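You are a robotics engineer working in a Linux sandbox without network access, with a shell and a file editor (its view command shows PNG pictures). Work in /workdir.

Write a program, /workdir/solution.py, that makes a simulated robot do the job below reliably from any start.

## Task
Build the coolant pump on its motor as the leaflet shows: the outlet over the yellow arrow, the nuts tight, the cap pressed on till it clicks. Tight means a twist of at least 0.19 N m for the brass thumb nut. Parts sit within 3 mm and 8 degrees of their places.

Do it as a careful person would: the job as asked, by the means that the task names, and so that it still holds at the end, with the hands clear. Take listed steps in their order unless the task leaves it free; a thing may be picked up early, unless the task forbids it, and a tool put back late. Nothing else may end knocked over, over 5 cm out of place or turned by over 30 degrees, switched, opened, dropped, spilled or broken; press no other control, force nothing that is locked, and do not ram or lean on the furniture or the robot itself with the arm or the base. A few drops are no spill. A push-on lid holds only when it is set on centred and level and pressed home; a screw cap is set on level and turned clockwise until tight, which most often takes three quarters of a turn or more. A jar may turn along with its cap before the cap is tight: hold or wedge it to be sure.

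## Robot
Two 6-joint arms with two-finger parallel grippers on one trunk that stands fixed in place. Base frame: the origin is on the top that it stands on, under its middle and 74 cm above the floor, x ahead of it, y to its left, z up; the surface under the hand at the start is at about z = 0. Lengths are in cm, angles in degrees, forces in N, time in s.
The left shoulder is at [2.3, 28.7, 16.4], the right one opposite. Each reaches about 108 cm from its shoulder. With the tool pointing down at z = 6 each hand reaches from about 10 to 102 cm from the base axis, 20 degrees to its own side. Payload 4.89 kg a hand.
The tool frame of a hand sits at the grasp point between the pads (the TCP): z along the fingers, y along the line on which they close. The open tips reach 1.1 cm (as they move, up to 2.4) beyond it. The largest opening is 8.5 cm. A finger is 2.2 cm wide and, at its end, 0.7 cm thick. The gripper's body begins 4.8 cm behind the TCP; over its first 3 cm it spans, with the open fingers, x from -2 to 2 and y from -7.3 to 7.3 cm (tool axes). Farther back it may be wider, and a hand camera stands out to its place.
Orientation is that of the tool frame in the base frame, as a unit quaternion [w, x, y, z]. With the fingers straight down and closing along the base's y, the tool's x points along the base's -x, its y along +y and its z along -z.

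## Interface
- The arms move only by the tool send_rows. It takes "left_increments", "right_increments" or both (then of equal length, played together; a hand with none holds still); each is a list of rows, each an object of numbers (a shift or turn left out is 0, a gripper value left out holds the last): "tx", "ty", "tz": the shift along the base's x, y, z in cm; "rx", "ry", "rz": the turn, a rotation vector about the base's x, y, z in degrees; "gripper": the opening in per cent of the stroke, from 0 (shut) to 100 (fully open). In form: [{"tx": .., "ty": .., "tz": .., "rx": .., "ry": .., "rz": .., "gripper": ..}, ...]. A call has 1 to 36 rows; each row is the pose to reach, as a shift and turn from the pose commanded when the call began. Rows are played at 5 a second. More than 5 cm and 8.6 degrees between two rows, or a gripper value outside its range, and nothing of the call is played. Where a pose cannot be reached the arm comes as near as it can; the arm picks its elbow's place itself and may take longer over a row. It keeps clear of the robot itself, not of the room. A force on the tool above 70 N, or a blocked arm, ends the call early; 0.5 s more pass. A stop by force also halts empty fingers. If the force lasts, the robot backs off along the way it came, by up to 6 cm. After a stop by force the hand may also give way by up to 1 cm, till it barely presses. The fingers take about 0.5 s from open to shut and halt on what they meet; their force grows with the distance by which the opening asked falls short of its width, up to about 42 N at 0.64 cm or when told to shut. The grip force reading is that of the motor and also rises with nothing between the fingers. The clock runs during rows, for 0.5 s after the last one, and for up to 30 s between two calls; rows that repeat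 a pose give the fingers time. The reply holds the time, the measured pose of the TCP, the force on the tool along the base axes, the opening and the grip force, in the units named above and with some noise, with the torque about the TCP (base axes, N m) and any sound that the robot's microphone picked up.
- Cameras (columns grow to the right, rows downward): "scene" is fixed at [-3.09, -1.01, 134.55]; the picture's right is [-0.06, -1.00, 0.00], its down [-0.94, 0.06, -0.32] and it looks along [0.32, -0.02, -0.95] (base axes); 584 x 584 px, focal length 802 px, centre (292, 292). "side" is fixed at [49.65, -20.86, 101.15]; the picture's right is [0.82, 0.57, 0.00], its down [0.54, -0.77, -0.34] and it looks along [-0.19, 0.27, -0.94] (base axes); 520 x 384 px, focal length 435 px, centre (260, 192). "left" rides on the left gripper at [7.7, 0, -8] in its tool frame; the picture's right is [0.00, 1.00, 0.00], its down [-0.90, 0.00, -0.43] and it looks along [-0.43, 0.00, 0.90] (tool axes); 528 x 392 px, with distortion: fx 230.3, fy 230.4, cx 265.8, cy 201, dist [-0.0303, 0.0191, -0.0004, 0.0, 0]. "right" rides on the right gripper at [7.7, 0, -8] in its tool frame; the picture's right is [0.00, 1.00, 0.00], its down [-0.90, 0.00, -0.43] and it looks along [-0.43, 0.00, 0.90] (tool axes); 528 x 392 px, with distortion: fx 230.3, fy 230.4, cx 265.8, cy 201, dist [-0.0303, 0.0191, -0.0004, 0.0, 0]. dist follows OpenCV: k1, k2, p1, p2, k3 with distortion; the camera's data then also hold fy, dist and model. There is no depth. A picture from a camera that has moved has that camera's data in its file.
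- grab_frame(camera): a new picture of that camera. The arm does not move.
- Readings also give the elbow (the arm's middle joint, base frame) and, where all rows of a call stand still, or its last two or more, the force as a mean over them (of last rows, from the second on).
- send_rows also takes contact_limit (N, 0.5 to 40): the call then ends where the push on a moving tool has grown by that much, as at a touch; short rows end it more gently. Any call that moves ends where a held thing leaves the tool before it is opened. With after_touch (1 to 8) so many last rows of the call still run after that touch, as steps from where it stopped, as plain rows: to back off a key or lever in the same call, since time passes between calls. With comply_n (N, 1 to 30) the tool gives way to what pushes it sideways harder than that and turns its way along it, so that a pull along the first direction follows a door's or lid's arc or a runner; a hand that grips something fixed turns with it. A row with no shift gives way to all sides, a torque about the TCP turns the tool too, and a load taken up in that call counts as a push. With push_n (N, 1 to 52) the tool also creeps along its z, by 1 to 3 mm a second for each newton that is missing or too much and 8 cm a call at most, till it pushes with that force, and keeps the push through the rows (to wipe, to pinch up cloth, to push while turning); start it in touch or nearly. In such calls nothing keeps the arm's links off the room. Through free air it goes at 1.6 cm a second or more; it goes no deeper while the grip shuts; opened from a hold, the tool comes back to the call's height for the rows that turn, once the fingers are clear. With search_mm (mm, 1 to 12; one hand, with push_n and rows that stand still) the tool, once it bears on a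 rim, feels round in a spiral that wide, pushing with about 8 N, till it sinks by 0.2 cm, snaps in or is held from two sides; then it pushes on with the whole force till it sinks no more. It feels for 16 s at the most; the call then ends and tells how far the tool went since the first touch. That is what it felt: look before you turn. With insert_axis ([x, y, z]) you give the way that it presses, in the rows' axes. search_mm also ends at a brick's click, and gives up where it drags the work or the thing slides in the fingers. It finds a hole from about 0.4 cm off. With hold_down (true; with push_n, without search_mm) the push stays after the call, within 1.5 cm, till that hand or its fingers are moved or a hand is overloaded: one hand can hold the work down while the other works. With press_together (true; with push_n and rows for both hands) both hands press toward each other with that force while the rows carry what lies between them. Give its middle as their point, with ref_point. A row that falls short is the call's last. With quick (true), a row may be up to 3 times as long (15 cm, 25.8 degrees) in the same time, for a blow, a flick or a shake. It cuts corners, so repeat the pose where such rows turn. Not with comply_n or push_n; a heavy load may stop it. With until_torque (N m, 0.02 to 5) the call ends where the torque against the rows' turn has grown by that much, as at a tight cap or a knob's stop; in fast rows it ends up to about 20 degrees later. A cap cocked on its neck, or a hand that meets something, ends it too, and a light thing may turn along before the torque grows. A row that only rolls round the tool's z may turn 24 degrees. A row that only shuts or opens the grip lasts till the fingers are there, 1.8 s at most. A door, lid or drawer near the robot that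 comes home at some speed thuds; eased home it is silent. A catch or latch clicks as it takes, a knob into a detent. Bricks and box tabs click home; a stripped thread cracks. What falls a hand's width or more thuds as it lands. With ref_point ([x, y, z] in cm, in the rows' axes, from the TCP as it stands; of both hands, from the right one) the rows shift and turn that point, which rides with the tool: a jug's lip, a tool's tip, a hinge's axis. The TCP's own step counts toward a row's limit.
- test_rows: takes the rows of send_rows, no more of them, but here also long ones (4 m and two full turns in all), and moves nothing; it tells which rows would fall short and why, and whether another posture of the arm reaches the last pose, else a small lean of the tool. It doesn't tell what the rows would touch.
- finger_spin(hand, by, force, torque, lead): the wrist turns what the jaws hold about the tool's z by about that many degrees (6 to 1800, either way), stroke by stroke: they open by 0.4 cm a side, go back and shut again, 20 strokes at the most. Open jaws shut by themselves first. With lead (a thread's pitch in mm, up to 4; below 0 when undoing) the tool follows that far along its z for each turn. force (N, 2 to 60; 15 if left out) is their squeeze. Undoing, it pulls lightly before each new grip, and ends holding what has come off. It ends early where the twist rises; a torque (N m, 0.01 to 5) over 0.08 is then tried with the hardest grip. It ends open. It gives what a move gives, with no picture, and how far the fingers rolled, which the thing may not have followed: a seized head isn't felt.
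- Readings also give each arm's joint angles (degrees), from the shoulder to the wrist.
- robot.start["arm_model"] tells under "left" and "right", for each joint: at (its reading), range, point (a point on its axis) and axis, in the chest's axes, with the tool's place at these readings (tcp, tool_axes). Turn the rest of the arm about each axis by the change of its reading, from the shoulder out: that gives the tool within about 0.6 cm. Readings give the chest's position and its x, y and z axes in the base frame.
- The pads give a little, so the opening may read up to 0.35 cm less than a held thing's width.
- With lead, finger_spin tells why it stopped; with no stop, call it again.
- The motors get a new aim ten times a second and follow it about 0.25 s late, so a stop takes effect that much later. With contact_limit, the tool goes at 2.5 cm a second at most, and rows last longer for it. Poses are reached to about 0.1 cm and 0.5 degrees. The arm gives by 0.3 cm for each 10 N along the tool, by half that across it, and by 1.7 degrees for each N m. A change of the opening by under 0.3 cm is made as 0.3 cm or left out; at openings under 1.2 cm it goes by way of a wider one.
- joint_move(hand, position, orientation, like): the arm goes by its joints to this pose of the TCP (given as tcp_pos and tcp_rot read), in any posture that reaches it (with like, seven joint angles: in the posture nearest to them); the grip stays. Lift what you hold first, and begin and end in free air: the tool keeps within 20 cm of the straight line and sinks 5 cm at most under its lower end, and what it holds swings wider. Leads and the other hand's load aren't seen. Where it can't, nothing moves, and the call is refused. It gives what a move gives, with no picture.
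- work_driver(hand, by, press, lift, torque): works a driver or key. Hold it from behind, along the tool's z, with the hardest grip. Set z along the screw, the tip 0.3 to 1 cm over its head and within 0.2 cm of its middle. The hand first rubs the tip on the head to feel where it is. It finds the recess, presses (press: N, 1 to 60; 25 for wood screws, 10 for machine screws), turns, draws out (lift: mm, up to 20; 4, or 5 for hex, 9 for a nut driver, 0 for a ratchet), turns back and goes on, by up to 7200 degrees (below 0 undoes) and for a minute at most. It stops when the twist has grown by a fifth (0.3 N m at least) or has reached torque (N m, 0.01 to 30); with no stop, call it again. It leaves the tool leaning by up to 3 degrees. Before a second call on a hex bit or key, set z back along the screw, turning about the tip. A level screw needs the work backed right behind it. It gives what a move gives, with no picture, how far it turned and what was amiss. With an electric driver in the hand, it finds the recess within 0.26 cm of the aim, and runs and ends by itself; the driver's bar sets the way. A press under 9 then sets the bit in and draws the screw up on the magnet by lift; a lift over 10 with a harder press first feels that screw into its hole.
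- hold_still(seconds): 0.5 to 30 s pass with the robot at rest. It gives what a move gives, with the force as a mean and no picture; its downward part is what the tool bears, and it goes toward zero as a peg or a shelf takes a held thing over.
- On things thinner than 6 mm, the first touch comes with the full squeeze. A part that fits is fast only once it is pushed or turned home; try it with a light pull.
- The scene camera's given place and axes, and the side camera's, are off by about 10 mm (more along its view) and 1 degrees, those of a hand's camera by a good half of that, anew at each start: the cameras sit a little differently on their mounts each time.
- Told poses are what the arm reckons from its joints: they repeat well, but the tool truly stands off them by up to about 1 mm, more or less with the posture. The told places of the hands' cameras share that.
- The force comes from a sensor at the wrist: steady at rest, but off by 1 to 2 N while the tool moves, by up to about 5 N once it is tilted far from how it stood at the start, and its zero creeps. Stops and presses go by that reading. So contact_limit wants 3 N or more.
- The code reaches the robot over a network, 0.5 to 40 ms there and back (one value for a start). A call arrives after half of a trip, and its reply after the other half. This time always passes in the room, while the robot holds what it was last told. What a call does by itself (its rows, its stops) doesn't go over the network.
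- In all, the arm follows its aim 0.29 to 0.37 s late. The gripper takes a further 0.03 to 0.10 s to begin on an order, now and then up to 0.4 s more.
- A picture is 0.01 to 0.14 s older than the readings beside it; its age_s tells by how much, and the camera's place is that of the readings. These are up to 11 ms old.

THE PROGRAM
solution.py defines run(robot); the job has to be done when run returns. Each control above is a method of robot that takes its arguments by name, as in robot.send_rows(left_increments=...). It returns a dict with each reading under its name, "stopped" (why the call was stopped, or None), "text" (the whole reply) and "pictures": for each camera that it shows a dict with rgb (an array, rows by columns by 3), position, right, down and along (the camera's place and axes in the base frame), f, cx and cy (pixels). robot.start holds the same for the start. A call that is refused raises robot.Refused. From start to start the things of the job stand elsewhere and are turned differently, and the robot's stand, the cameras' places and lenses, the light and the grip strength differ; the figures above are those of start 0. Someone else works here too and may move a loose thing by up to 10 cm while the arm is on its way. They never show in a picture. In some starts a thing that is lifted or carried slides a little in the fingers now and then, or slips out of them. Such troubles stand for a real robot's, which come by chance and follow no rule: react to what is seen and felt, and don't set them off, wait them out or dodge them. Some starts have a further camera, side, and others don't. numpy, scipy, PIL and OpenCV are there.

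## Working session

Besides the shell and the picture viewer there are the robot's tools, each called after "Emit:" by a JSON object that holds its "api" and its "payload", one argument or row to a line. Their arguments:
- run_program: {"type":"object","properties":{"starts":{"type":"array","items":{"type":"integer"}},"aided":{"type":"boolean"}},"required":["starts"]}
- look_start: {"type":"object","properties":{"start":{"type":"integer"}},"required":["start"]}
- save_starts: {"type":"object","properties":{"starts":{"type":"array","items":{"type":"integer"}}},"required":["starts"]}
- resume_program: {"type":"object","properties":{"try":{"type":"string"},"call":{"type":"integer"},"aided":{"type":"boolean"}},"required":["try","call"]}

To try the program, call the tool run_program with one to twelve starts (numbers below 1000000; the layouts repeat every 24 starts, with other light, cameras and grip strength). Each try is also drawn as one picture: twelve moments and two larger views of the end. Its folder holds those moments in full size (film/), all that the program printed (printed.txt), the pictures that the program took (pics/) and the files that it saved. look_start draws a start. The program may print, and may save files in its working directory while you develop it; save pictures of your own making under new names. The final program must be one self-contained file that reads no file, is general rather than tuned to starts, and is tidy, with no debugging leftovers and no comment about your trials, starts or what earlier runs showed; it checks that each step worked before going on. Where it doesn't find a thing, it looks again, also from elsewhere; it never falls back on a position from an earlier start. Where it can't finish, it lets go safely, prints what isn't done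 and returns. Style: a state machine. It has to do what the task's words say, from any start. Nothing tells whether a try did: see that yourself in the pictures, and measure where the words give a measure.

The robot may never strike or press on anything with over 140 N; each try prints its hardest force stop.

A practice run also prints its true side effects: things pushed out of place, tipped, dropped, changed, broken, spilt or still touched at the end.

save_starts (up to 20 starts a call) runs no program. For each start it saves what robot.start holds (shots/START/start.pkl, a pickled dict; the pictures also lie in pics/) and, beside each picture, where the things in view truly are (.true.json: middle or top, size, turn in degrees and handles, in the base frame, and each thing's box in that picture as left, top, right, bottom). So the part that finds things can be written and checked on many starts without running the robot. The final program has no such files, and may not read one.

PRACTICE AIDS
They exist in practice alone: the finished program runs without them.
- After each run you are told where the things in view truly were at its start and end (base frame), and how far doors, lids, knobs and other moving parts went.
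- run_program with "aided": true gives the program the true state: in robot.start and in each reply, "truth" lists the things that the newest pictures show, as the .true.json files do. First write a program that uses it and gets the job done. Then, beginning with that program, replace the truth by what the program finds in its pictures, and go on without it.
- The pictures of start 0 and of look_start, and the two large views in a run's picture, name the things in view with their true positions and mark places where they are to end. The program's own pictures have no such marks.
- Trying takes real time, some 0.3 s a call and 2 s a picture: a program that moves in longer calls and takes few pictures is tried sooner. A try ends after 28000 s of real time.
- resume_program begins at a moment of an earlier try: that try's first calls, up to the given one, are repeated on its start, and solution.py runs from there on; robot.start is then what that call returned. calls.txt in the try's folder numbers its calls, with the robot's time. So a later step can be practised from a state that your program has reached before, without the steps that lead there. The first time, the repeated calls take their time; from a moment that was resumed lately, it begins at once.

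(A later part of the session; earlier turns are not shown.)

```bash
cd /workdir && cat src/e_finding.py src/f_table.py
```

```text
# ---------------------------------------------------------------- finding and measuring

class Pattern:
    """The edges and colours of a shape that rests at some tilt, as they show from above."""

    def __init__(self, shape, tilt):
        self.thing = thing = resting(shape, tilt)
        eye = thing.local(1e4 * UP)
        self.round = shape.round and tilt % 180 == 0
        if tilt:
            points, ways = shape.outline(eye)
        else:
            points, ways = shape.rims[~shape.hides(shape.rims[:, 0], eye)].transpose(1, 0, 2)
        points, ways = thing.point(points), (ways @ thing.rot.T)[:, :2] @ [1, 1j]
        spots, colours = shape.swatches(eye)
        spots = thing.point(spots)
        if tilt:
            points[:, 2], spots[:, 2] = (np.round(p[:, 2] / 0.4) * 0.4 for p in (points, spots))
        self.edges = [(point, way / abs(way)) for point, way in zip(points, ways) if abs(way) > 0.5]
        self.spots = {colour: spots[colours == colour] for colour in set(colours)}
        self.radius = norm(thing.hull()[:, :2], axis=1).max()
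        self.halo = [polar(self.radius + 1.1, angle, spots[0, 2])
                     for angle in range(0, 360, 18) if shape.lone]


class Plan:
    """Views laid over each other as seen from above, to search them for shapes."""

    def __init__(self, views, low, high, step, screens=()):
        self.views, self.step, self.maps = views, step, {}
        self.grid = np.stack(np.meshgrid(*(np.arange(a, b, step) for a, b in zip(low, high)),
                                         [0.], indexing='ij'), -1)[:, :, 0]
        self.free = []
        for view in views:
            mask = view.robot_mask.astype(np.uint8)
            for points in screens:
                view.paint(mask, points)
            self.free.append(np.float32(mask == 0))

    def fuse(self, z, make):
        """Mean over the views of what make(view, warp) gives at a height."""
        total, count = 0, 0
        for view, free in zip(self.views, self.free):
            pixels = np.float32(view.project(self.grid + z * UP))

            def warp(image):
                return cv2.remap(image, pixels, None, cv2.INTER_LINEAR, None, cv2.BORDER_REPLICATE)
            weight = warp(free) * view.inside(pixels)
            total, count = total + weight * make(view, warp), count + weight
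        return total / np.maximum(count, min(1.6, len(self.views)))

    def layer(self, z, colour=None):
        """A colour's share, or the edges' direction as a doubled complex angle."""
        def direction(view, warp):
            dx, dy = np.gradient(cv2.GaussianBlur(warp(view.logs), (0, 0), 0.6), axis=(0, 1))
            parts = np.dstack([(dx * dx - dy * dy).mean(-1), (2 * dx * dy).mean(-1),
                               (dx * dx + dy * dy).mean(-1)])
            parts = cv2.GaussianBlur(parts, (0, 0), 0.7)
            return (parts[..., 0] + 1j * parts[..., 1]) / (parts[..., 2] + 0.022 ** 2)

        key = round(z, 1), colour
        if key not in self.maps:
            layer = self.fuse(key[0], (lambda v, warp: warp(v.share(colour))) if colour else direction)
            self.maps[key] = np.pad(layer, int(14 / self.step))
        return self.maps[key]

    def scores(self, pattern, z, yaw, window):
        """For each cell of a window: how well edges and colours fit a pattern lying there."""
        rot, pad = turn('z', yaw), int(14 / self.step)

        def under(point, colour=None):
            i, j = np.rint((rot @ point)[:2] / self.step).astype(int) + pad
            return self.layer(z + point[2], colour)[i:, j:][window]

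        def mean(points, colour):
            return sum(under(point, colour) for point in points) / max(len(points), 1)

        edges = sum((under(point) * -complex(way * complex(*rot[:2, 0])) ** -2).real
                    for point, way in pattern.edges) / len(pattern.edges)
        colours = np.mean([mean(points, colour) - mean(pattern.halo, colour)
                           for colour, points in pattern.spots.items()], 0)
        return np.sqrt(np.maximum(edges, 0) * np.maximum(colours, 0))

    def search(self, shape, z=0., count=1, taken=(), tilt=0):
        """The best places of a shape, apart from each other and from things already taken."""
        pattern = Pattern(shape, tilt)
        whole = tuple(slice(0, n) for n in self.grid.shape[:2])
        yaws = [0] if pattern.round else range(0, 360, 10)
        score = reduce(np.maximum, (self.scores(pattern, z, yaw, whole) for yaw in yaws))
        for thing in taken:
            apart = Solid(thing.hull()).distance(self.grid + (thing.pos[2] + 0.6) * UP)
            score[apart < 0.9 * shape.tubes[0][2]] = 0
        found = []
        for _ in range(count):
            i, j = np.unravel_index(score.argmax(), score.shape)
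            window = slice(max(i - 3, 0), i + 4), slice(max(j - 3, 0), j + 4)
            cells = self.grid[window]
            window = tuple(slice(s.start, s.start + n) for s, n in zip(window, cells.shape))
            yaws = [0] if pattern.round else range(0, 360, 3)
            near = np.array([self.scores(pattern, z, yaw, window) for yaw in yaws])
            k, a, b = np.unravel_index(near.argmax(), near.shape)
            if score[i, j] > 0:
                found.append((near.max(), pattern.thing.carried(cells[a, b] + z * UP,
                                                                turn('z', yaws[k]))))
            score[norm(self.grid - self.grid[i, j], axis=-1) < 1.7 * pattern.radius] = 0
        return found


def trace(thing, view, window, screens):
    """Looks across a thing's outline for edges.

    Gives the points, how each one's move shows across its edge, how many pixels away the edge
    lies, and the edge's strength from 0 to 1.
    """
    points, ways = thing.shape.outline(thing.local(view.eye))
    points, ways = thing.point(points), ways @ thing.rot.T
    seen = view.sees(points, screens)
    points, ways = points[seen], ways[seen]
    pixels = view.project(points)
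    slopes = (view.project(points[:, None] + 0.01 * np.eye(3)) - pixels[:, None]) / 0.01
    along = np.einsum('ni,nij->nj', ways, slopes)
    along /= norm(along, axis=1, keepdims=True) + 1e-9
    across = along[:, ::-1] * [-1, 1]
    steps = np.arange(-window - 0.75, window + 0.76, 0.25)
    probes = (pixels[:, None, None] + across[:, None, None] * steps[:, None, None]
              + along[:, None, None] * np.array([[-1], [0], [1]]))
    profile = np.stack([ndimage.map_coordinates(view.smooth[..., c], probes.T[::-1], order=1,
                                                mode='nearest').T.mean(-1) for c in range(3)], -1)
    rise = norm(profile[:, 4:] - profile[:, :-4], axis=-1)
    before, peak, after, steps = rise[:, :-2], rise[:, 1:-1], rise[:, 2:], steps[3:-3]
    merit = ((peak >= before) & (peak > after)) * peak * np.exp(-(steps / window) ** 2)
    best = np.arange(len(points)), merit.argmax(1)
    offset = steps[best[1]] + 0.125 * np.clip(
        (before - after)[best] / np.minimum((before - 2 * peak + after)[best], -1e-6), -1, 1)
    strength = np.clip((peak[best] - 4) / 12, 0, 1) * (merit[best] > 0)
    return points, np.einsum('nij,nj->ni', slopes, across), offset, strength


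SLIDING, TUMBLING = np.array([[1, 1, 0, 0, 0, 10], [0.5, 0.5, 0.4, 10, 10, 10]])


def fit(things, views, freedom=SLIDING, windows=(3, 2, 1.5, 1.25), screens=(), mount_freedom=None):
    """Moves things until their outlines lie on the edges in the views.

    freedom tells how far each may be off along and about the base's axes; with mount_freedom the
    cameras are corrected too. Returns, per thing, the share of its outline that was confirmed.
    """
    mounts = list(dict.fromkeys(view.mount for view in views)) if mount_freedom is not None else []
    spread = np.concatenate([freedom] * len(things) + [mount_freedom] * len(mounts))
    moved = np.zeros(len(spread))
    for window in windows:
        blocks, offsets, strengths, owners = [], [], [], []
        for (k, thing), view in itertools.product(enumerate(things), views):
            points, slopes, offset, strength = trace(
                thing, view, window, [other for other in screens if other is not thing])
            block = np.zeros((len(points), len(things) + len(mounts), 6))
            block[:, k] = np.c_[slopes, np.radians(np.cross(points - thing.pos, slopes))]
            if mounts:
                block[:, len(things) + mounts.index(view.mount)] = -np.c_[
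                    slopes @ view.rot, np.radians(np.cross(points - view.eye, slopes)) @ view.axes]
            blocks.append(block.reshape(len(points), len(spread)) * spread)
            offsets.append(offset)
            strengths.append(strength)
            owners.append(np.full(len(points), k))
        rows, offsets, strengths, owners = map(np.concatenate, (blocks, offsets, strengths, owners))
        step, miss = np.zeros(len(spread)), offsets
        for scale in (window, window / 2, 0.5, 0.4):
            weighted = rows.T * strengths / (1 + (miss / scale) ** 2)
            step = np.linalg.solve(weighted @ rows + np.eye(len(spread)), weighted @ offsets - moved)
            miss = offsets - rows @ step
        moved += step
        changes = (step * spread).reshape(-1, 6)
        for thing, change in zip(things, changes):
            thing.pos, thing.rot = thing.pos + change[:3], spin(change[3:]) @ thing.rot
        for mount, change in zip(mounts, changes[len(things):]):
            mount.error = mount.error + change
    confirmed = strengths * (np.abs(miss) < 0.6)
    return [confirmed[owners == k].sum() / max((owners == k).sum(), 25) for k in range(len(things))]


def colour_match(thing, view, screens=()):
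    """How well the picture has the thing's colours where they would be, from 0 to 1."""
    points, colours = thing.shape.swatches(thing.local(view.eye))
    points = thing.point(points)
    seen = view.sees(points, screens)
    pixels = view.project(points).round().astype(int)
    shares = [view.share(colour)[tuple(pixels[seen & (colours == colour)].T[::-1])]
              for colour in set(colours)]
    return sum(map(np.sum, shares)) / max(seen.sum(), 2)


def confirm(thing, view, screens=(), **options):
    """Fits a thing to a view. Returns the share of its outline found, or 0 if it is not there."""
    share, = fit([thing], [view], screens=screens, **options)
    return share * (share > 0.6 or share > 0.25 and colour_match(thing, view, screens) > 0.3)


# ---------------------------------------------------------------- what stands on the table

LOOSE, HELD, PLACED, FITTED, SNUG, FAST = range(6)


@dataclass(eq=False)
class Part:
    """A part of the pump. The heights are those of its foot."""
    name: str
    shape: Shape
    width: float            # of the place where the fingers take it
    tip: float              # how far over its foot the finger tips are then
    entry: float            # where it meets the pump on its way down
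    release: float          # where it is let go
    seat: np.ndarray        # where it comes to rest, in the motor's frame
    home: tuple = None      # its place on the parts board, if it has one
    thing: Thing = None     # where it is, while it is loose
    stage: int = LOOSE      # FITTED: seen in its place; SNUG: run down; FAST: tight or clicked home
    doubtful: bool = False  # it may have been knocked over or dropped since it was last seen
    rounds: int = 0         # how often it has been tightened


def pump_parts():
    """The parts in the order of the leaflet."""
    nuts = [Part(f'thumb nut {k + 1}', NUT, 2.43, 0.6, 17.8, 16.75, at_height(stud, 16.7))
            for k, stud in enumerate(STUDS)]
    return [Part('rear casing', REAR, 5.7, 3.05, 12.5, 9.55, 9.55 * UP),
            Part('spindle', SPINDLE, 0.8, 4.4, 13.7, 9.9, 9.9 * UP, (-4, 0, 0.6)),
            Part('lower thrust ring', RING, 1.82, 0.02, 15.5, 14.3, 10.65 * UP, (0.5, 2.1, 1.4)),
            Part('impeller', IMPELLER, 4.17, 1.6, 15.5, 12.15, 11.2 * UP),
            Part('upper thrust ring', RING, 1.82, 0.02, 15.5, 14.3, 14.2 * UP, (0.5, -2.1, 1.4)),
            Part('seal', SEAL, 0.55, -0.1, 14.2, 14.2, 13.1 * UP, (7, 0, 1.4)),
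            Part('front casing', FRONT, 2.15, 2.8, 17.8, 13.5, 13.5 * UP),
            *nuts,
            Part('strainer', STRAINER, 2.1, 1.4, 18.1, 16.85, 16.8 * UP),
            Part('cap', CAP, 2.72, 0.9, 18.9, 17.55, 17.4 * UP)]


class Table:
    """What is known of the things on the table; it keeps the cell's obstacles up to date."""
    AREA = (-14, -62), (74, 62)
    MOUNT_FREEDOM = np.array([0.3, 0.3, 0.5, 0.3, 0.3, 0.3])

    def __init__(self, cell):
        self.cell = cell
        self.parts = pump_parts()
        self.nuts = [part for part in self.parts if part.shape is NUT]
        self.pump = self.board = self.sheet = None
        self.lookalikes = []
        cell.solids['leaflet'] = [Solid(corners((35, 95), (-40, 50), (0, 27)))]

    def things(self, but=None):
        every = [self.pump, self.board] + [part.thing for part in self.parts]
        return [thing for thing in every if thing and thing is not but]

    def wanted(self):
        return [part for part in self.parts if part.stage == LOOSE and not part.thing]

    def missing(self):
        return ['motor'] * (not self.pump) + [part.name for part in self.wanted()]

    def pump_shape(self):
        return assembly([(MOTOR, 0 * UP)] + [(part.shape, part.seat) for part in self.parts
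                                             if part.stage >= FITTED])

    def floor(self, thing, margin=0.):
        """Height of what a loose thing lies on: the table or the board."""
        return 0.45 * any(solid.distance(at_height(thing.middle, 0.2)[None])[0] < margin
                          for solid in self.cell.solids['board'])

    def update(self):
        """Renews the obstacles."""
        solids = self.cell.solids
        for part in self.parts:
            solids[part.name] = [Solid(part.thing.hull())] if part.thing else []
        for name, hulls in (('board', BOARD.hulls[-1:]), ('holders', HOLDERS)):
            solids[name] = [Solid(self.board.point(hull)) for hull in hulls if self.board]
        if self.pump:
            solids['pump'] = [Solid(np.vstack([self.pump.hull(), drum(self.pump.pos, 6.6, 0, 7)]))]
            for nut in self.nuts:
                solids['stud of ' + nut.name] = [Solid(drum(
                    self.pump.point(nut.seat), 1.2 if nut.stage >= PLACED else 0.3, 12.5, 17.9))]

    def find(self, plan, shape, z=0., count=1):
        """Things of a shape that are not known yet, the clearest first."""
        found = plan.search(shape, z, count, self.things())
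        return [thing for score, thing in found if score > (0.6 if shape is REAR else 0.33)]

    def find_fallen(self, plan, shape):
        """The likeliest place of a shape, however it lies."""
        taken = self.things(but=self.board) + self.lookalikes
        found = [hit for tilt in shape.rests for hit in plan.search(shape, 0., 1, taken, tilt)]
        score, thing = max(found, key=lambda hit: hit[0], default=(0, None))
        if score > 0.33:
            return thing
        self.lookalikes = []

    def read(self, views, low, high, mount_freedom=None):
        """Searches part of the table for whatever is missing."""
        def plan():
            screens = [self.sheet.points] + ([self.pump.hull()] if self.pump else [])
            return Plan(views, low, high, 0.25, screens)

        known = self.things()
        if not self.pump:
            self.pump = next(iter(self.find(plan(), self.pump_shape())), None)
        layout, wanted = plan(), self.wanted()
        if not self.board:
            self.board = next(iter(self.find(layout, BOARD)), None)
            wanted = [part for part in wanted if not part.home]
        brass = [part for part in wanted if part.shape in (NUT, STRAINER) and not part.doubtful]
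        for part in sorted(wanted, key=lambda part: -part.shape.radius):
            if part not in brass and not part.doubtful:
                part.thing = next(iter(self.find(layout, part.shape)), None)
        found = [thing for thing in self.things() if thing not in known]
        if found:
            fit(found, views, screens=self.things(), mount_freedom=mount_freedom)
        if brass:
            self.sort_brass(brass, plan(), views)
        for part in wanted:
            if part.doubtful:
                part.thing = self.find_fallen(layout, part.shape)
            if part.thing:
                part.home = None
        self.place_board_parts()

    def sort_brass(self, parts, plan, views):
        """Nuts and strainer look alike from afar; their outlines tell them apart."""
        options = []
        for shape in (NUT, STRAINER):
            for thing in self.find(plan, shape, count=len(parts) + 2):
                options.append((fit([thing], views, screens=self.things())[0], thing))
        places = []
        for share, thing in sorted(options, key=lambda option: -option[0]):
            if share > 0.35 and all(norm(thing.pos - place) > 2.2 for place in places):
                places.append(thing.pos)
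                part = next((p for p in parts if p.shape is thing.shape and not p.thing), None)
                if part:
                    part.thing = thing

    def survey(self, views):
        """Calibrates the cameras on views of the whole table, and finds the things in them."""
        first = not self.sheet
        if first:
            self.sheet, wall = find_leaflet(calibrate(views))
            self.cell.solids['leaflet'] = [self.sheet, wall]
        self.read(views, *self.AREA, self.MOUNT_FREEDOM if first else None)

    def review(self, views, centre):
        """Forgets the things round a place that the views do not show, and searches for them."""
        def stays(thing):
            return thing and (norm((thing.pos - centre)[:2]) > 14 or any(
                self.measure(thing, view) for view in views))

        self.pump, self.board = (thing if stays(thing) else None for thing in (self.pump, self.board))
        for part in self.parts:
            if part.home and not self.board or not stays(part.thing):
                part.thing = None
        self.read(views, centre[:2] - 28, centre[:2] + 28)

    def identify(self, part, views):
        """Finds out from close views how a part lies. Returns whether it is there at all."""
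        guess, screens = part.thing, self.things(but=part.thing)
        taken = [thing for thing in screens if thing is not self.board]
        plan = Plan(views, guess.middle[:2] - 6, guess.middle[:2] + 6, 0.15)
        floors = (0, 0.45, 1.4) if self.floor(guess, 2) else (0,)
        trials = [replace(guess)] + [
            thing for floor, tilt in itertools.product(floors, part.shape.rests)
            for _, thing in plan.search(part.shape, floor, 1, taken, tilt)]
        options = []
        for trial in trials:
            for freedom, handicap in ((SLIDING, 0), (TUMBLING, 0.1)):
                trial = replace(trial)
                share, = fit([trial], views, freedom, (4, 2.5, 1.5, 1.25), screens)
                if np.mean([colour_match(trial, view, screens) for view in views]) > 0.3:
                    options.append((share - handicap, trial))
        share, best = max(options, key=lambda option: option[0], default=(0, None))
        part.thing, part.home = best if share > 0.3 else None, None
        if part.thing:
            part.doubtful = False
        else:
            self.lookalikes.append(guess)
        self.update()
        return bool(part.thing)

    def place_board_parts(self):
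        for part in self.parts:
            if part.home and self.board:
                part.thing = Thing(part.shape, self.board.point(np.array(part.home)), self.board.rot)
        self.update()

    def measure(self, thing, view, span=0., screens=()):
        """Finds a thing where it was taken to be, or within a span of that, in a close view."""
        screens = self.things(but=thing) + list(screens)
        trials = [replace(thing)]
        if span and thing.tilt < 20:
            span += thing.shape.radius
            plan = Plan([view], thing.pos[:2] - span, thing.pos[:2] + span, 0.15)
            trials += [found for _, found in plan.search(thing.shape, thing.pos[2])]
        shares = [confirm(trial, view, screens, windows=(4, 2.5, 1.5, 1.25)) for trial in trials]
        if not any(shares):
            return False
        best = trials[np.argmax(shares)]
        thing.pos, thing.rot = best.pos, best.rot
        self.update()
        return True
```

```bash
cd /workdir && sed -n 1,330p src/g_job.py
```

```text
# ---------------------------------------------------------------- the job

def over_floor(pos, rot, width, floor):
    """A tool pose, raised as far as is needed to keep the finger tips off a floor."""
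    lowest = floor + 0.1 + 1.1 * abs(rot[2, 0]) - finger_reach(width) * rot[2, 2]
    return at_height(pos, max(pos[2], lowest)), rot


def in_hand(thing, pose):
    """A thing in the frame of the tool that grips it; a round one shares the tool's y."""
    held = thing.seen_from(*pose)
    if thing.shape.round:
        held.rot = held.rot @ turn('z', heading(held.rot[1]) - 90)
    return held


class Job:
    """The state machine. Each state is a method that returns the next one."""
    OUTLOOKS = ((30, 9, 0), (30, 9, 65), (24, 14, 120), (24, 14, -70), (14, 13, -165))
    HOVER = 20.             # height of a part's foot as it comes over the pump
    KNURL = 2.              # from the TCP to the middle of a nut that is being turned
    PATIENCE, MOST_STATES = 8, 300

    def __init__(self, robot):
        self.cell = Cell(robot)
        self.table = Table(self.cell)
        self.hand = self.cell.hands[0]
        self.part = self.held = self.source = self.holder = self.anchor = None
        self.calibrated = set()
        self.surveys = self.setbacks = self.slips = 0

    def run(self, state=None):
        state = state or self.survey
        for _ in range(self.MOST_STATES):
            try:
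                state = state()
            except Setback as setback:
                print(f'Setback: {setback}.')
                self.setbacks += 1
                state = self.recover
            if not state:
                return
            if self.setbacks > self.PATIENCE:
                break
        self.give_up()

    # ------------------------------------------------------------ helpers

    def use(self, hand):
        """Makes room for a hand by parking the other."""
        hand.other.park()
        self.hand = hand

    def room(self, hand, poses, width, ignore=()):
        """Least clearance of a hand in some poses while the other is parked."""
        joints = [hand.arm.solve(*pose) for pose in poses]
        if any(posture is None for posture in joints):
            return -np.inf
        return self.cell.clearance(hand, np.array(joints), width, ignore, hand.other.parked()).min()

    def roll_needed(self, hand, pose):
        return abs(hand.arm.solve(*pose)[5] - hand.joints[5])

    def sight_pump(self, screens=(), view=None):
        """Measures the pump from where the hand is."""
        view = view or self.hand.look()
        if not any(self.table.measure(self.table.pump, view, span, screens) for span in (0, 4)):
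            raise Setback('the pump is not where it was')
        return view

    def views_from(self, poses, width=STROKE):
        """Yields the views from those of the poses that the hand can get to."""
        for pose in poses:
            if self.hand.reaches(pose, 1.5):
                self.hand.travel(*pose, width=None if self.hand.shut else width)
                yield self.hand.look()

    def come_over_pump(self, width, yaws=range(0, 360, 30)):
        """Brings a hand upright over the pump, the one at work if it can."""
        poses = [(at_height(self.table.pump.pos, self.HOVER + 4), pointing(yaw)) for yaw in yaws]
        for hand in (self.hand, self.hand.other):
            clear = [pose for pose in poses if self.room(
                hand, [pose, (pose[0] - 4 * UP, pose[1])], width, ('pump',)) > 0]
            if clear:
                self.use(hand)
                return hand.travel(*min(clear, key=lambda pose: self.roll_needed(hand, pose)), width)
        raise Setback('no hand gets over the pump')

    def refine_camera(self):
        """Corrects the camera's mount on close views of the pump from all round."""
        pump = self.table.pump
        poses = [(pump.pos + (23.5 + 4 * (k % 2)) * UP, pointing(pump.yaw + 72 * k)) for k in range(5)]
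        views = [self.sight_pump(view=view) for view in self.views_from(poses, 5)]
        if views:
            fit([pump], views, mount_freedom=np.array([0.1, 0.1, 0.15, 0.15, 0.15, 0.15]))
        self.calibrated.add(self.hand)

    def withdraw(self):
        """Lifts the hand clear of the table and of the pump."""
        hand, pump = self.hand, self.table.pump
        near = pump and norm((hand.aim[0] - pump.pos)[:2]) < 9
        if hand.aim[0][2] < (self.HOVER + 3 if near else 10):
            hand.line(at_height(hand.aim[0], self.HOVER + 3.2 if near else 10.5), step=2)

    def release(self, stage):
        """Opens the fingers a little and leaves the part."""
        hand, part = self.hand, self.part
        hand.load, self.held, part.stage = hand.load[:0], None, stage
        hand.set_width(max(part.width + 0.8, 1.25))
        self.withdraw()

    def advance(self, part, stage):
        part.stage, self.setbacks = stage, 0
        self.table.pump.shape = self.table.pump_shape()
        self.table.update()

    # ------------------------------------------------------------ finding and choosing

    def survey(self):
        """Looks over the whole table with both hands, from other places each time."""
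        shift, veer = polar(6 * bool(self.surveys), 180 + 100 * self.surveys), 35 * self.surveys
        self.surveys += 1
        if not self.table.sheet:
            for hand in self.cell.hands:
                hand.line(at_height(hand.aim[0], max(hand.aim[0][2], 40)))
        worker, views = self.hand, []
        for hand in self.cell.hands:
            self.use(hand)
            views += self.views_from([(np.array([x, hand.side * y, 40.]) + shift,
                                       pointing(hand.side * yaw + veer))
                                      for x, y, yaw in self.OUTLOOKS])
        if self.held:
            self.use(worker)
        self.table.survey(views)
        for part in self.table.wanted():
            part.doubtful = True
        if self.table.missing():
            raise Setback(f'not found: {", ".join(self.table.missing())}')
        return self.choose

    def search(self):
        """Looks round the place where the hand is for things that have moved."""
        centre, yaw = at_height(self.hand.aim[0], 28), heading(-self.hand.aim[1][:, 0])
        views = list(self.views_from([(centre, pointing(yaw + 90 * k)) for k in range(4)]))
        if views:
            self.table.review(views, centre)
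        return self.choose

    def examine(self):
        """Looks closely, from all round, at a part that may have fallen over."""
        part = self.part

        def outlooks(hand):
            yaw = heading(-hand.aim[1][:, 0])
            sides = [[(at_height(part.thing.middle, z), pointing(yaw + 90 * k)) for z in (11, 18, 25)]
                     for k in range(4)]
            return [pose for side in sides for pose in itertools.islice(
                (pose for pose in side if self.room(hand, [pose], STROKE) > 1.6), 1)]

        self.use(max(self.cell.hands, key=lambda hand: sum(
            11 / pos[2] for pos, _ in outlooks(hand)) + 1.2 * (hand is self.hand)))
        views = list(self.views_from(outlooks(self.hand)))
        if not views or not self.table.identify(part, views):
            raise Setback(f'the {part.name} is not made out')
        return self.choose

    def choose(self):
        table = self.table
        if table.missing():
            return self.survey
        self.part = part = next((part for part in table.parts if part.stage < FITTED),
                                table.parts[-1])
        least = min(nut.stage for nut in table.nuts)
        if part.shape is STRAINER and least < FAST:
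            return self.run_down if least < SNUG else self.tighten
        if part.stage == LOOSE:
            return self.examine if part.doubtful else (
                self.set_upright if part.thing.tilt > 20 else self.pick)
        return {HELD: self.place, PLACED: self.check, FITTED: self.press_cap,
                FAST: self.finish}[part.stage]

    # ------------------------------------------------------------ taking and placing

    def grips(self, part):
        """Tool poses that take a part which stands upright, or nearly so."""
        thing, floor = part.thing, self.table.floor(part.thing)
        yaws = (0, 180) if part.shape is SEAL and part.home else range(0, 360, 15)
        sides = (-2.63, 2.63) if part.shape is SEAL else (0,)
        for pitch, yaw, side in itertools.product((0, 12, -12, 24, -24, 36, -36), yaws, sides):
            rot = thing.rot @ pointing(yaw, pitch)
            tip = thing.point(polar(side, yaw + 90, part.tip))
            yield over_floor(tip - finger_reach(part.width) * rot[:, 2], rot, part.width, floor)

    def placings(self, hand, part, held):
        """Tool poses that hold a part at its release, with their clearance."""
        pump = self.table.pump
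        for yaw in (0,) if part.shape is FRONT else range(0, 360, 15):
            pos, rot = held.tool_for(pump.point(at_height(part.seat, part.release)),
                                     turn('z', pump.yaw + yaw))
            above = pos + (self.HOVER - part.release) * UP, rot
            yield self.room(hand, [(pos, rot), above], part.width + 1, ('pump',)), (pos, rot)

    def rate_grips(self, part, grips):
        """Yields merit, hand and pose for those of some grips that a hand can make."""
        ignore = ('finger tips', part.name, self.table.floor(part.thing) and 'board',
                  part.home and 'holders')
        screens = POST + self.cell.solids['pump']
        for hand, (pos, rot) in itertools.product(self.cell.hands, grips):
            room = self.room(hand, [(pos, rot), (pos + 6 * UP, rot)], part.width + 1.4, ignore)
            if room > 0:
                eyes = [pos + rot @ hand.mount.place + rise * UP for rise in (0, 6)]
                hidden = np.mean([np.any([solid.hides(part.thing.hull(), eye) for solid in screens], 0)
                                  for eye in eyes])
                merit = (min(room, 2) - (180 - slant(rot)) / 15 - 4 * hidden
                         + 0.5 * (hand is self.hand) - self.roll_needed(hand, (pos, rot)) / 1000)
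                yield merit, hand, (pos, rot)

    def pick(self):
        """Takes a part with the best grip that can also put it in its place."""
        part = self.part
        for _, hand, pose in sorted(self.rate_grips(part, self.grips(part)),
                                    key=lambda option: -option[0]):
            if any(room > 0.2 for room, _ in self.placings(hand, part, in_hand(part.thing, pose))):
                self.take(hand, *pose)
                part.stage = HELD
                return self.place
        raise Setback(f'no hand can take the {part.name}')

    def take(self, hand, pos, rot):
        """Grips the part with the tool at this pose, corrected by what it sees, and lifts it."""
        part, table = self.part, self.table
        offset, opening, floor = pos - part.thing.middle, part.width + 1.4, table.floor(part.thing)
        self.use(hand)
        if hand not in self.calibrated:
            self.refine_camera()
        hand.travel(at_height(pos, max(10.5, pos[2] + 4.5)), rot, opening)
        view, part.doubtful = hand.look(), True
        if part.home and table.measure(table.board, view):
            table.place_board_parts()
        if not table.measure(part.thing, view, 0 if part.home else 2.5):
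            raise Setback(f'the {part.name} is not where it was')
        hand.line(at_height(part.thing.middle + offset, hand.aim[0][2]))
        hand.line(part.thing.middle + offset, step=0.5, contact_limit=8)
        if hand.pose[0][2] > pos[2] + 0.3:
            raise Setback(f'the fingers met something at the {part.name}')
        if not table.measure(part.thing, hand.look()):
            raise Setback(f'the {part.name} is not between the fingers')
        if norm(part.thing.middle + offset - hand.pose[0]) > 0.08:
            hand.settle(part.thing.middle + offset)
        if pos[2] < over_floor(pos - UP, rot, part.width, floor)[0][2] + 0.02:
            hand.lower(pos[2] - 0.4, 4)
            hand.line(hand.pose[0] + (finger_reach(part.width) - finger_reach(opening) + 0.05) * UP)
        hand.set_width(0)
        if abs(hand.width - part.width) > 0.2:
            raise Setback(f'the {part.name} is not gripped as planned')
        self.held = in_hand(part.thing, hand.pose)
        self.held.pos[1] = np.sign(self.held.pos[1]) * 2.535 if part.shape is SEAL else 0
        part.thing, part.home, self.source = None, None, hand.aim
        table.update()
        hand.load = np.array([[*self.held.middle, np.hypot(part.shape.radius, part.shape.height / 2)]])
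        hand.rise(5, step=1.5)

    def sight_load(self, view):
        """Measures how the part lies in the fingers."""
        thing = self.held.carried(view.tcp, view.rot)
        share, = fit([thing], [view], np.array([0.2, 0.2, 0.02, 1, 1, 2]))
        if share < 0.22:
            raise Setback(f'the {self.part.name} is not in the fingers')
        self.held = thing.seen_from(view.tcp, view.rot)

    def place(self):
        part, hand, pump = self.part, self.hand, self.table.pump
        self.sight_load(hand.look())
        load, hand.load = hand.load, hand.load[:0]
        _, (pos, rot) = max(self.placings(hand, part, self.held), key=lambda option: (
            min(option[0], 1) - (option[0] > 0 and self.roll_needed(hand, option[1]) / 2000)))
        hand.load = load
        yaw = self.held.carried(pos, rot).yaw - pump.yaw

        def tool_at(z):
            return self.held.tool_for(pump.point(at_height(part.seat, z)), turn('z', pump.yaw + yaw))

        hand.travel(*tool_at(self.HOVER))
        self.cell.clicked = False
        for z in (part.entry + 0.8, part.entry + 0.4):
            self.sight_load(self.sight_pump([self.held.carried(*hand.pose)]))
            pos, rot = tool_at(z)
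            hand.line(at_height(pos, hand.aim[0][2]), rot)
            if hand.line(pos, step=0.5, contact_limit=6):
                raise Setback(f'the {part.name} met something over the pump')
        self.insert(tool_at(part.entry + 0.4)[0], tool_at(part.release)[0][2])
        self.release(PLACED)
        return self.check

    def insert(self, start, depth):
        """Lowers the held part to a depth; where it catches, tries a little to each side."""
        hand = self.hand
        for k, radius in enumerate([0] + [0.07] * 4 + [0.14] * 6):
            hand.settle(start + polar(radius, heading(hand.aim[1][:, 1]) + 90 + 137.5 * k))
            height = np.inf
            while hand.pose[0][2] < height - 0.1:
                height = hand.pose[0][2]
                hand.lower(depth - 0.05)
                if hand.pose[0][2] < depth + 0.15:
                    return
                hand.line(hand.pose[0] + 0.03 * UP)
            hand.line(at_height(hand.aim[0], start[2]), step=1)
        raise Setback(f'the {self.part.name} does not go in')

    def inspect(self, part, freedom):
        """Measures a part on the pump, from other sides if need be, in the motor's frame."""
        pump = self.table.pump
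        for attempt in range(4):
            if attempt or norm(self.hand.aim[0] - pump.point(at_height(part.seat, 23))) > 4:
                yaw = heading(-self.hand.aim[1][:, 0]) + 90 * bool(attempt)
                self.come_over_pump(5, yaw + np.arange(0, 181, 30))
            view = self.sight_pump([Thing(part.shape, pump.point(part.seat), pump.rot)])
            thing = Thing(part.shape, pump.point(part.seat), pump.rot)
            if confirm(thing, view, [pump], freedom=freedom):
                return thing.seen_from(pump.pos, pump.rot)
        part.stage = LOOSE
        raise Setback(f'the {part.name} is not on the pump')

    def centre_seal(self, attempt):
        """Strokes a seal that hangs on the casing's rim into its place, with both fingers."""
        pump = self.table.pump
        self.come_over_pump(7, pump.yaw + 60 * attempt + np.array([0, 180]))
        hand = self.hand
```

```bash
cd /workdir && sed -n 331,644p src/g_job.py
```

```text
        self.sight_pump()
        hand.settle(at_height(pump.pos, 17.5))
        if not hand.lower(13.2 + finger_reach(5.7)):
            hand.set_width(5.65)
            hand.set_width(7)
        self.withdraw()

    def check(self):
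        part = self.part
        if part.shape is SEAL:
            for attempt in itertools.count():
                seal = self.inspect(part, np.array([0.3, 0.3, 0.1, 5, 5, 0]))
                self.note('seal', seal.pos, seal.tilt)
                if seal.tilt < 2.5 and norm(seal.pos[:2]) < 0.12:
                    break
                if attempt == 6:
                    raise Setback('the seal does not lie flat')
                self.centre_seal(attempt)
        else:
            self.note('seat', self.inspect(part, np.array([0.04, 0.04, 0.1, 0.5, 0.5, 2])).pos - part.seat)
        self.advance(part, FITTED)
        return self.choose

    # ------------------------------------------------------------ fallen parts

    def waist_grips(self, part):
        """Tool poses that take a fallen part across its widest place, from above or aslant."""
        thing, floor = part.thing, self.table.floor(part.thing)
        waist = thing.point(np.mean(part.shape.tubes[0][3:5]) * UP)
        behind = finger_reach(part.width) - 0.2 - 0.07 * part.width
        yaws = range(0, 360, 15) if thing.tilt > 173 else [heading(-thing.rot[:, 2])]
        for yaw, pitch, flip in itertools.product(yaws, (45, 35, 22, 0, -22, -45), (0, 180)):
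            rot = pointing(yaw, pitch) @ turn('z', flip)
            pos = waist - behind * rot[:, 2]
            if pitch:
                lack = over_floor(pos, rot, part.width, floor)[0][2] - pos[2]
                pos = pos + np.clip(lack / rot[2, 0], -0.85, 0.85) * rot[:, 0]
            yield over_floor(pos, rot, part.width, floor)

    def set_down_pose(self, held):
        """The least tilt at which a held part can be put on the table, and the tool's pose."""
        for tilt in (0, 90, -90, 180):
            thing = resting(held.shape, tilt)
            pos, rot = held.tool_for(thing.pos, thing.rot)
            if slant(rot) > 130:
                break
        return abs(tilt), over_floor(pos, rot, self.part.width, 0)

    def free_spots(self, near):
        """Places on the table, the freest and nearest first."""
        spots = corners(range(16, 53, 3), range(-33, 34, 3), (0,))
        solids = POST + [solid for group in self.cell.solids.values() for solid in group]
        room = np.min([solid.distance(spots + 0.2 * UP) for solid in solids], 0)
        return spots[np.argsort(norm(spots - near, axis=1) / 8 - np.minimum(room, 10))]

    def set_upright(self):
        """Takes a fallen part, turns it by up to a right angle and puts it down in the open."""
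        part = self.part

        def worth(option):
            merit, _, pose = option
            tilt, (_, rot) = self.set_down_pose(in_hand(part.thing, pose))
            return merit - tilt / 8 - max(160 - slant(rot), 0) / 10 + pose[1][2, 0] / 2

        options = list(self.rate_grips(part, self.waist_grips(part)))
        if not options or not part.shape.round:
            raise Setback(f'no hand can set the {part.name} upright')
        _, hand, pose = max(options, key=worth)
        self.take(hand, *pose)
        _, (pos, rot) = self.set_down_pose(self.held)
        load, hand.load = hand.load, hand.load[:0]
        poses = [(spot + turn('z', yaw) @ pos, turn('z', yaw) @ rot)
                 for spot in self.free_spots(pose[0])[:40:4] for yaw in range(0, 360, 30)]
        pose = max(poses, key=lambda pose: min(0.8, self.room(
            hand, [pose, (pose[0] + 6 * UP, pose[1])], part.width + 1, ('finger tips',))))
        hand.load = load
        return self.put_down(*pose)

    def put_down(self, pos, rot):
        hand = self.hand
        hand.travel(at_height(pos, max(10.5, pos[2] + 4.5)), rot)
        hand.line(pos + 1.5 * UP, step=2)
        hand.lower(pos[2] - 0.1, 4)
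        self.part.thing = self.held.carried(*hand.pose)
        self.release(LOOSE)
        self.table.update()
        return self.choose

    # ------------------------------------------------------------ nuts

    def nut_grip(self, nut, rot):
        return self.table.pump.point(at_height(nut.seat, 17.15)) - self.KNURL * rot[:, 2], rot

    def turning_room(self, hand, nut, other, turns=2, pitch=0, flip=0):
        """Tool orientations on a nut, 15 degrees apart clockwise, and their clearance."""
        rots = [pointing(-15 * k, pitch) @ turn('z', flip) for k in range(int(24 * turns))]
        postures = [hand.arm.solve(*self.nut_grip(nut, rot)) for rot in rots]
        reached = np.array([posture is not None for posture in postures])
        room = np.full(len(rots), -np.inf)
        if reached.any():
            room[reached] = self.cell.clearance(
                hand, np.array(list(itertools.compress(postures, reached))), 3.3,
                ('pump', 'stud of ' + nut.name), other)
        return rots, room

    def reach_nut(self, nut, rot):
        """Sets the open fingers round a nut on its stud."""
        hand = self.hand
        hand.travel(self.nut_grip(nut, rot)[0] + 4 * UP, rot, 3.3)
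        self.sight_pump()
        pos, _ = self.nut_grip(nut, rot)
        hand.settle(pos + 2 * UP)
        if hand.lower(pos[2]):
            raise Setback(f'the fingers met something at {nut.name}')

    def run_down(self):
        """Screws the nuts down in turn until each begins to bear."""
        loose = [nut for nut in self.table.nuts if nut.stage < SNUG]
        for limit, nut in itertools.product((5.2 * 360, 3 * 360), loose):
            options = []
            for hand in self.cell.hands:
                rots, room = self.turning_room(hand, nut, hand.other.parked())
                spans, _ = ndimage.label(room > 0.4)
                if spans.any():
                    span = np.array(rots)[spans == np.bincount(spans)[1:].argmax() + 1]
                    options.append((len(span) + 4 * (hand is self.hand), hand, span))
            if not options:
                raise Setback(f'no hand can turn {nut.name}')
            _, hand, span = max(options, key=lambda option: option[0])
            self.use(hand)
            self.reach_nut(nut, span[0])
            stroke = 15. * (len(span) - 1)
            for turned in np.arange(0, limit, stroke):
                if turned:
                    hand.send([{}] + hand.roll_rows(-stroke, lead=0.1), 3.3)
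                bears = hand.send([{}] + hand.roll_rows(stroke, lead=0.1), 0, until_torque=0.09)
                if abs(hand.width - nut.width) > 0.2:
                    raise Setback(f'{nut.name} is not between the fingers')
                if bears:
                    break
            hand.set_width(3.3)
            hand.rise(4)
            nut.seat[2] = 16.15
            self.table.pump.shape = self.table.pump_shape()
        for nut in loose:
            self.advance(nut, SNUG)
        return self.choose

    def holds(self, nut):
        """Ways to hold the pump, by another nut or by its inlet, while a nut is tightened."""
        pump = self.table.pump
        others = [other for other in self.table.nuts if other is not nut]
        for holder, anchor, yaw, pitch, flip in itertools.product(
                self.cell.hands, others + [None], range(0, 360, 20), (55, 42), (0, 180)):
            rot = pointing(yaw, pitch) @ turn('z', flip)
            pos = at_height(pump.point(anchor.seat) if anchor else pump.pos, 17.45) - 2 * rot[:, 2]
            room = self.room(holder, [(pos, rot), (pos - 5 * rot[:, 2], rot)], 3.6,
                             ('pump', anchor and 'stud of ' + anchor.name))
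            if room > 0:
                merit = min(2 * room, self.working_room(holder, (pos, rot), nut)[0], 1.5)
                serves_more = merit > 1 and any(self.working_room(holder, (pos, rot), other)[0] > 1
                                                for other in others if other is not anchor)
                yield merit + 0.3 * serves_more - flip / 1000, holder, (pos, rot), anchor

    def working_room(self, holder, pose, nut):
        """Clearance and first orientation of the best short stroke beside the holding hand."""
        options = []
        for pitch, flip in ((0, 0), (30, 0), (30, 180)):
            rots, room = self.turning_room(holder.other, nut, holder.arm.solve(*pose), 1.2, pitch, flip)
            room = np.lib.stride_tricks.sliding_window_view(room, 4).min(-1) - 0.3 * bool(pitch)
            options.append((room.max(), rots[room.argmax()]))
            if room.max() > 1:
                break
        return max(options, key=lambda option: option[0])

    def take_hold(self, holder, pose):
        pump, (pos, rot) = self.table.pump, pose
        grip = pump.local(pos)
        self.use(holder)
        holder.travel(pos - 5 * rot[:, 2], rot, 3.6)
        self.sight_pump()
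        holder.settle(pump.point(grip) - 3 * rot[:, 2])
        if holder.line(pump.point(grip), step=0.4, contact_limit=5):
            raise Setback('the holding hand met something')
        holder.set_width(0)
        if not 1.9 < holder.width < 2.7:
            raise Setback('the pump is not held')
        self.holder, self.hand = holder, holder.other

    def let_go_of_pump(self):
        holder, self.holder = self.holder, None
        if holder:
            holder.set_width(3.6)
            holder.line(holder.aim[0] - 5 * holder.aim[1][:, 2], step=2)
            self.use(holder)

    def hold_serves(self, nut):
        return bool(self.holder and nut is not self.anchor
                    and self.working_room(self.holder, self.holder.aim, nut)[0] > 1)

    def tighten(self):
        """Tightens the next nut while the other hand holds the pump.

        A nut that goes further down eases the others, so these are then tried again.
        """
        nuts = self.table.nuts
        nut = min((nut for nut in nuts if nut.stage < FAST),
                  key=lambda nut: (nut.rounds, not self.hold_serves(nut)))
        if not self.hold_serves(nut):
            self.let_go_of_pump()
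            merit, holder, pose, self.anchor = max(self.holds(nut), key=lambda hold: hold[0],
                                                   default=(-np.inf,) * 4)
            self.note('hold', nut.name, merit, self.anchor and self.anchor.name)
            if merit < -0.8:
                raise Setback(f'the pump cannot be held for {nut.name}')
            self.take_hold(holder, pose)
        self.reach_nut(nut, self.working_room(self.holder, self.holder.aim, nut)[1])
        strokes = self.turn_tight(nut)
        self.note('tight', nut.name, strokes, self.slips)
        if (strokes > 1 or not nut.rounds) and nut.rounds < 3:
            for other in nuts:
                other.stage = SNUG
        nut.rounds += 1
        self.advance(nut, FAST)
        if all(nut.stage == FAST for nut in nuts):
            self.let_go_of_pump()
        return self.choose

    def turn_tight(self, nut):
        """Turns till the twist is well over the 0.19 N m of a tight nut. Returns the strokes.

        Weak fingers slip over the knurl sooner, so less is asked of them.
        """
        hand = self.hand
        for stroke in range(1, 21):
            hand.set_width(0)
            if abs(hand.width - nut.width) > 0.2:
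                raise Setback(f'{nut.name} is not between the fingers')
            twist = np.clip(0.0115 * hand.reading('grasp_force'), 0.22, 0.32) - 0.01 * self.slips
            if hand.send(hand.swing_rows(38, self.KNURL, 5), until_torque=max(twist, 0.205)):
                hand.send(hand.swing_rows(6, self.KNURL))
                hand.set_width(3.3)
                hand.rise(4)
                return stroke
            self.slips += stroke > 7
            hand.send([{}] + hand.swing_rows(-38, self.KNURL), 3.3)
        raise Setback(f'{nut.name} does not get tight')

    # ------------------------------------------------------------ the cap

    def press_cap(self):
        """Presses the cap with the shut fingers, harder and harder, till it clicks."""
        pump, cap = self.table.pump, self.part
        self.come_over_pump(3)
        hand = self.hand
        self.sight_pump()
        top = cap.seat[2] + CAP.height + finger_reach(0)
        hand.set_width(0)
        hand.settle(at_height(pump.pos, top + 0.8))
        hand.lower(top + 0.1)
        for force in (12, 20, 30, 40, 50):
            hand.push(force)
            if self.cell.clicked:
                break
        hand.line(at_height(hand.aim[0], top + 3), step=1)
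        if not self.cell.clicked:
            raise Setback('the cap did not click')
        self.advance(cap, FAST)
        return self.choose

    # ------------------------------------------------------------ setbacks and the end

    def recover(self):
        """Gets the hands clear, and then finds out how things stand."""
        hand, part, pump = self.hand, self.part, self.table.pump
        if self.held and hand.width < part.width / 2:
            over = pump and norm((hand.pose[0] - pump.pos)[:2]) < 6
            self.release(PLACED if over else LOOSE)
            if over:
                return self.check
        elif hand.shut and not self.held:
            hand.set_width(min(hand.width + 0.9, STROKE))
        self.withdraw()
        self.let_go_of_pump()
        if self.held and (part.stage == LOOSE or self.setbacks % 3 == 0):
            return self.put_back
        return self.search if self.table.sheet else self.survey

    def put_back(self):
        """Returns the held part to where it was taken, to be gripped anew."""
        return self.put_down(*self.source)

    def give_up(self):
        with suppress(Setback):
            self.recover()
        with suppress(Setback):
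            if self.held:
                self.put_back()
        for part in self.table.parts:
            if part.stage < FITTED:
                print(f'Not done: the {part.name} is not fitted.')
            elif part.stage < FAST and part.shape in (NUT, CAP):
                print(f'Not done: the {part.name} is not made fast.')

    def finish(self):
        self.hand.rise(8)
        print('The pump is built.')

    def note(self, *things):
        pass


def run(robot):
    Job(robot).run()
```

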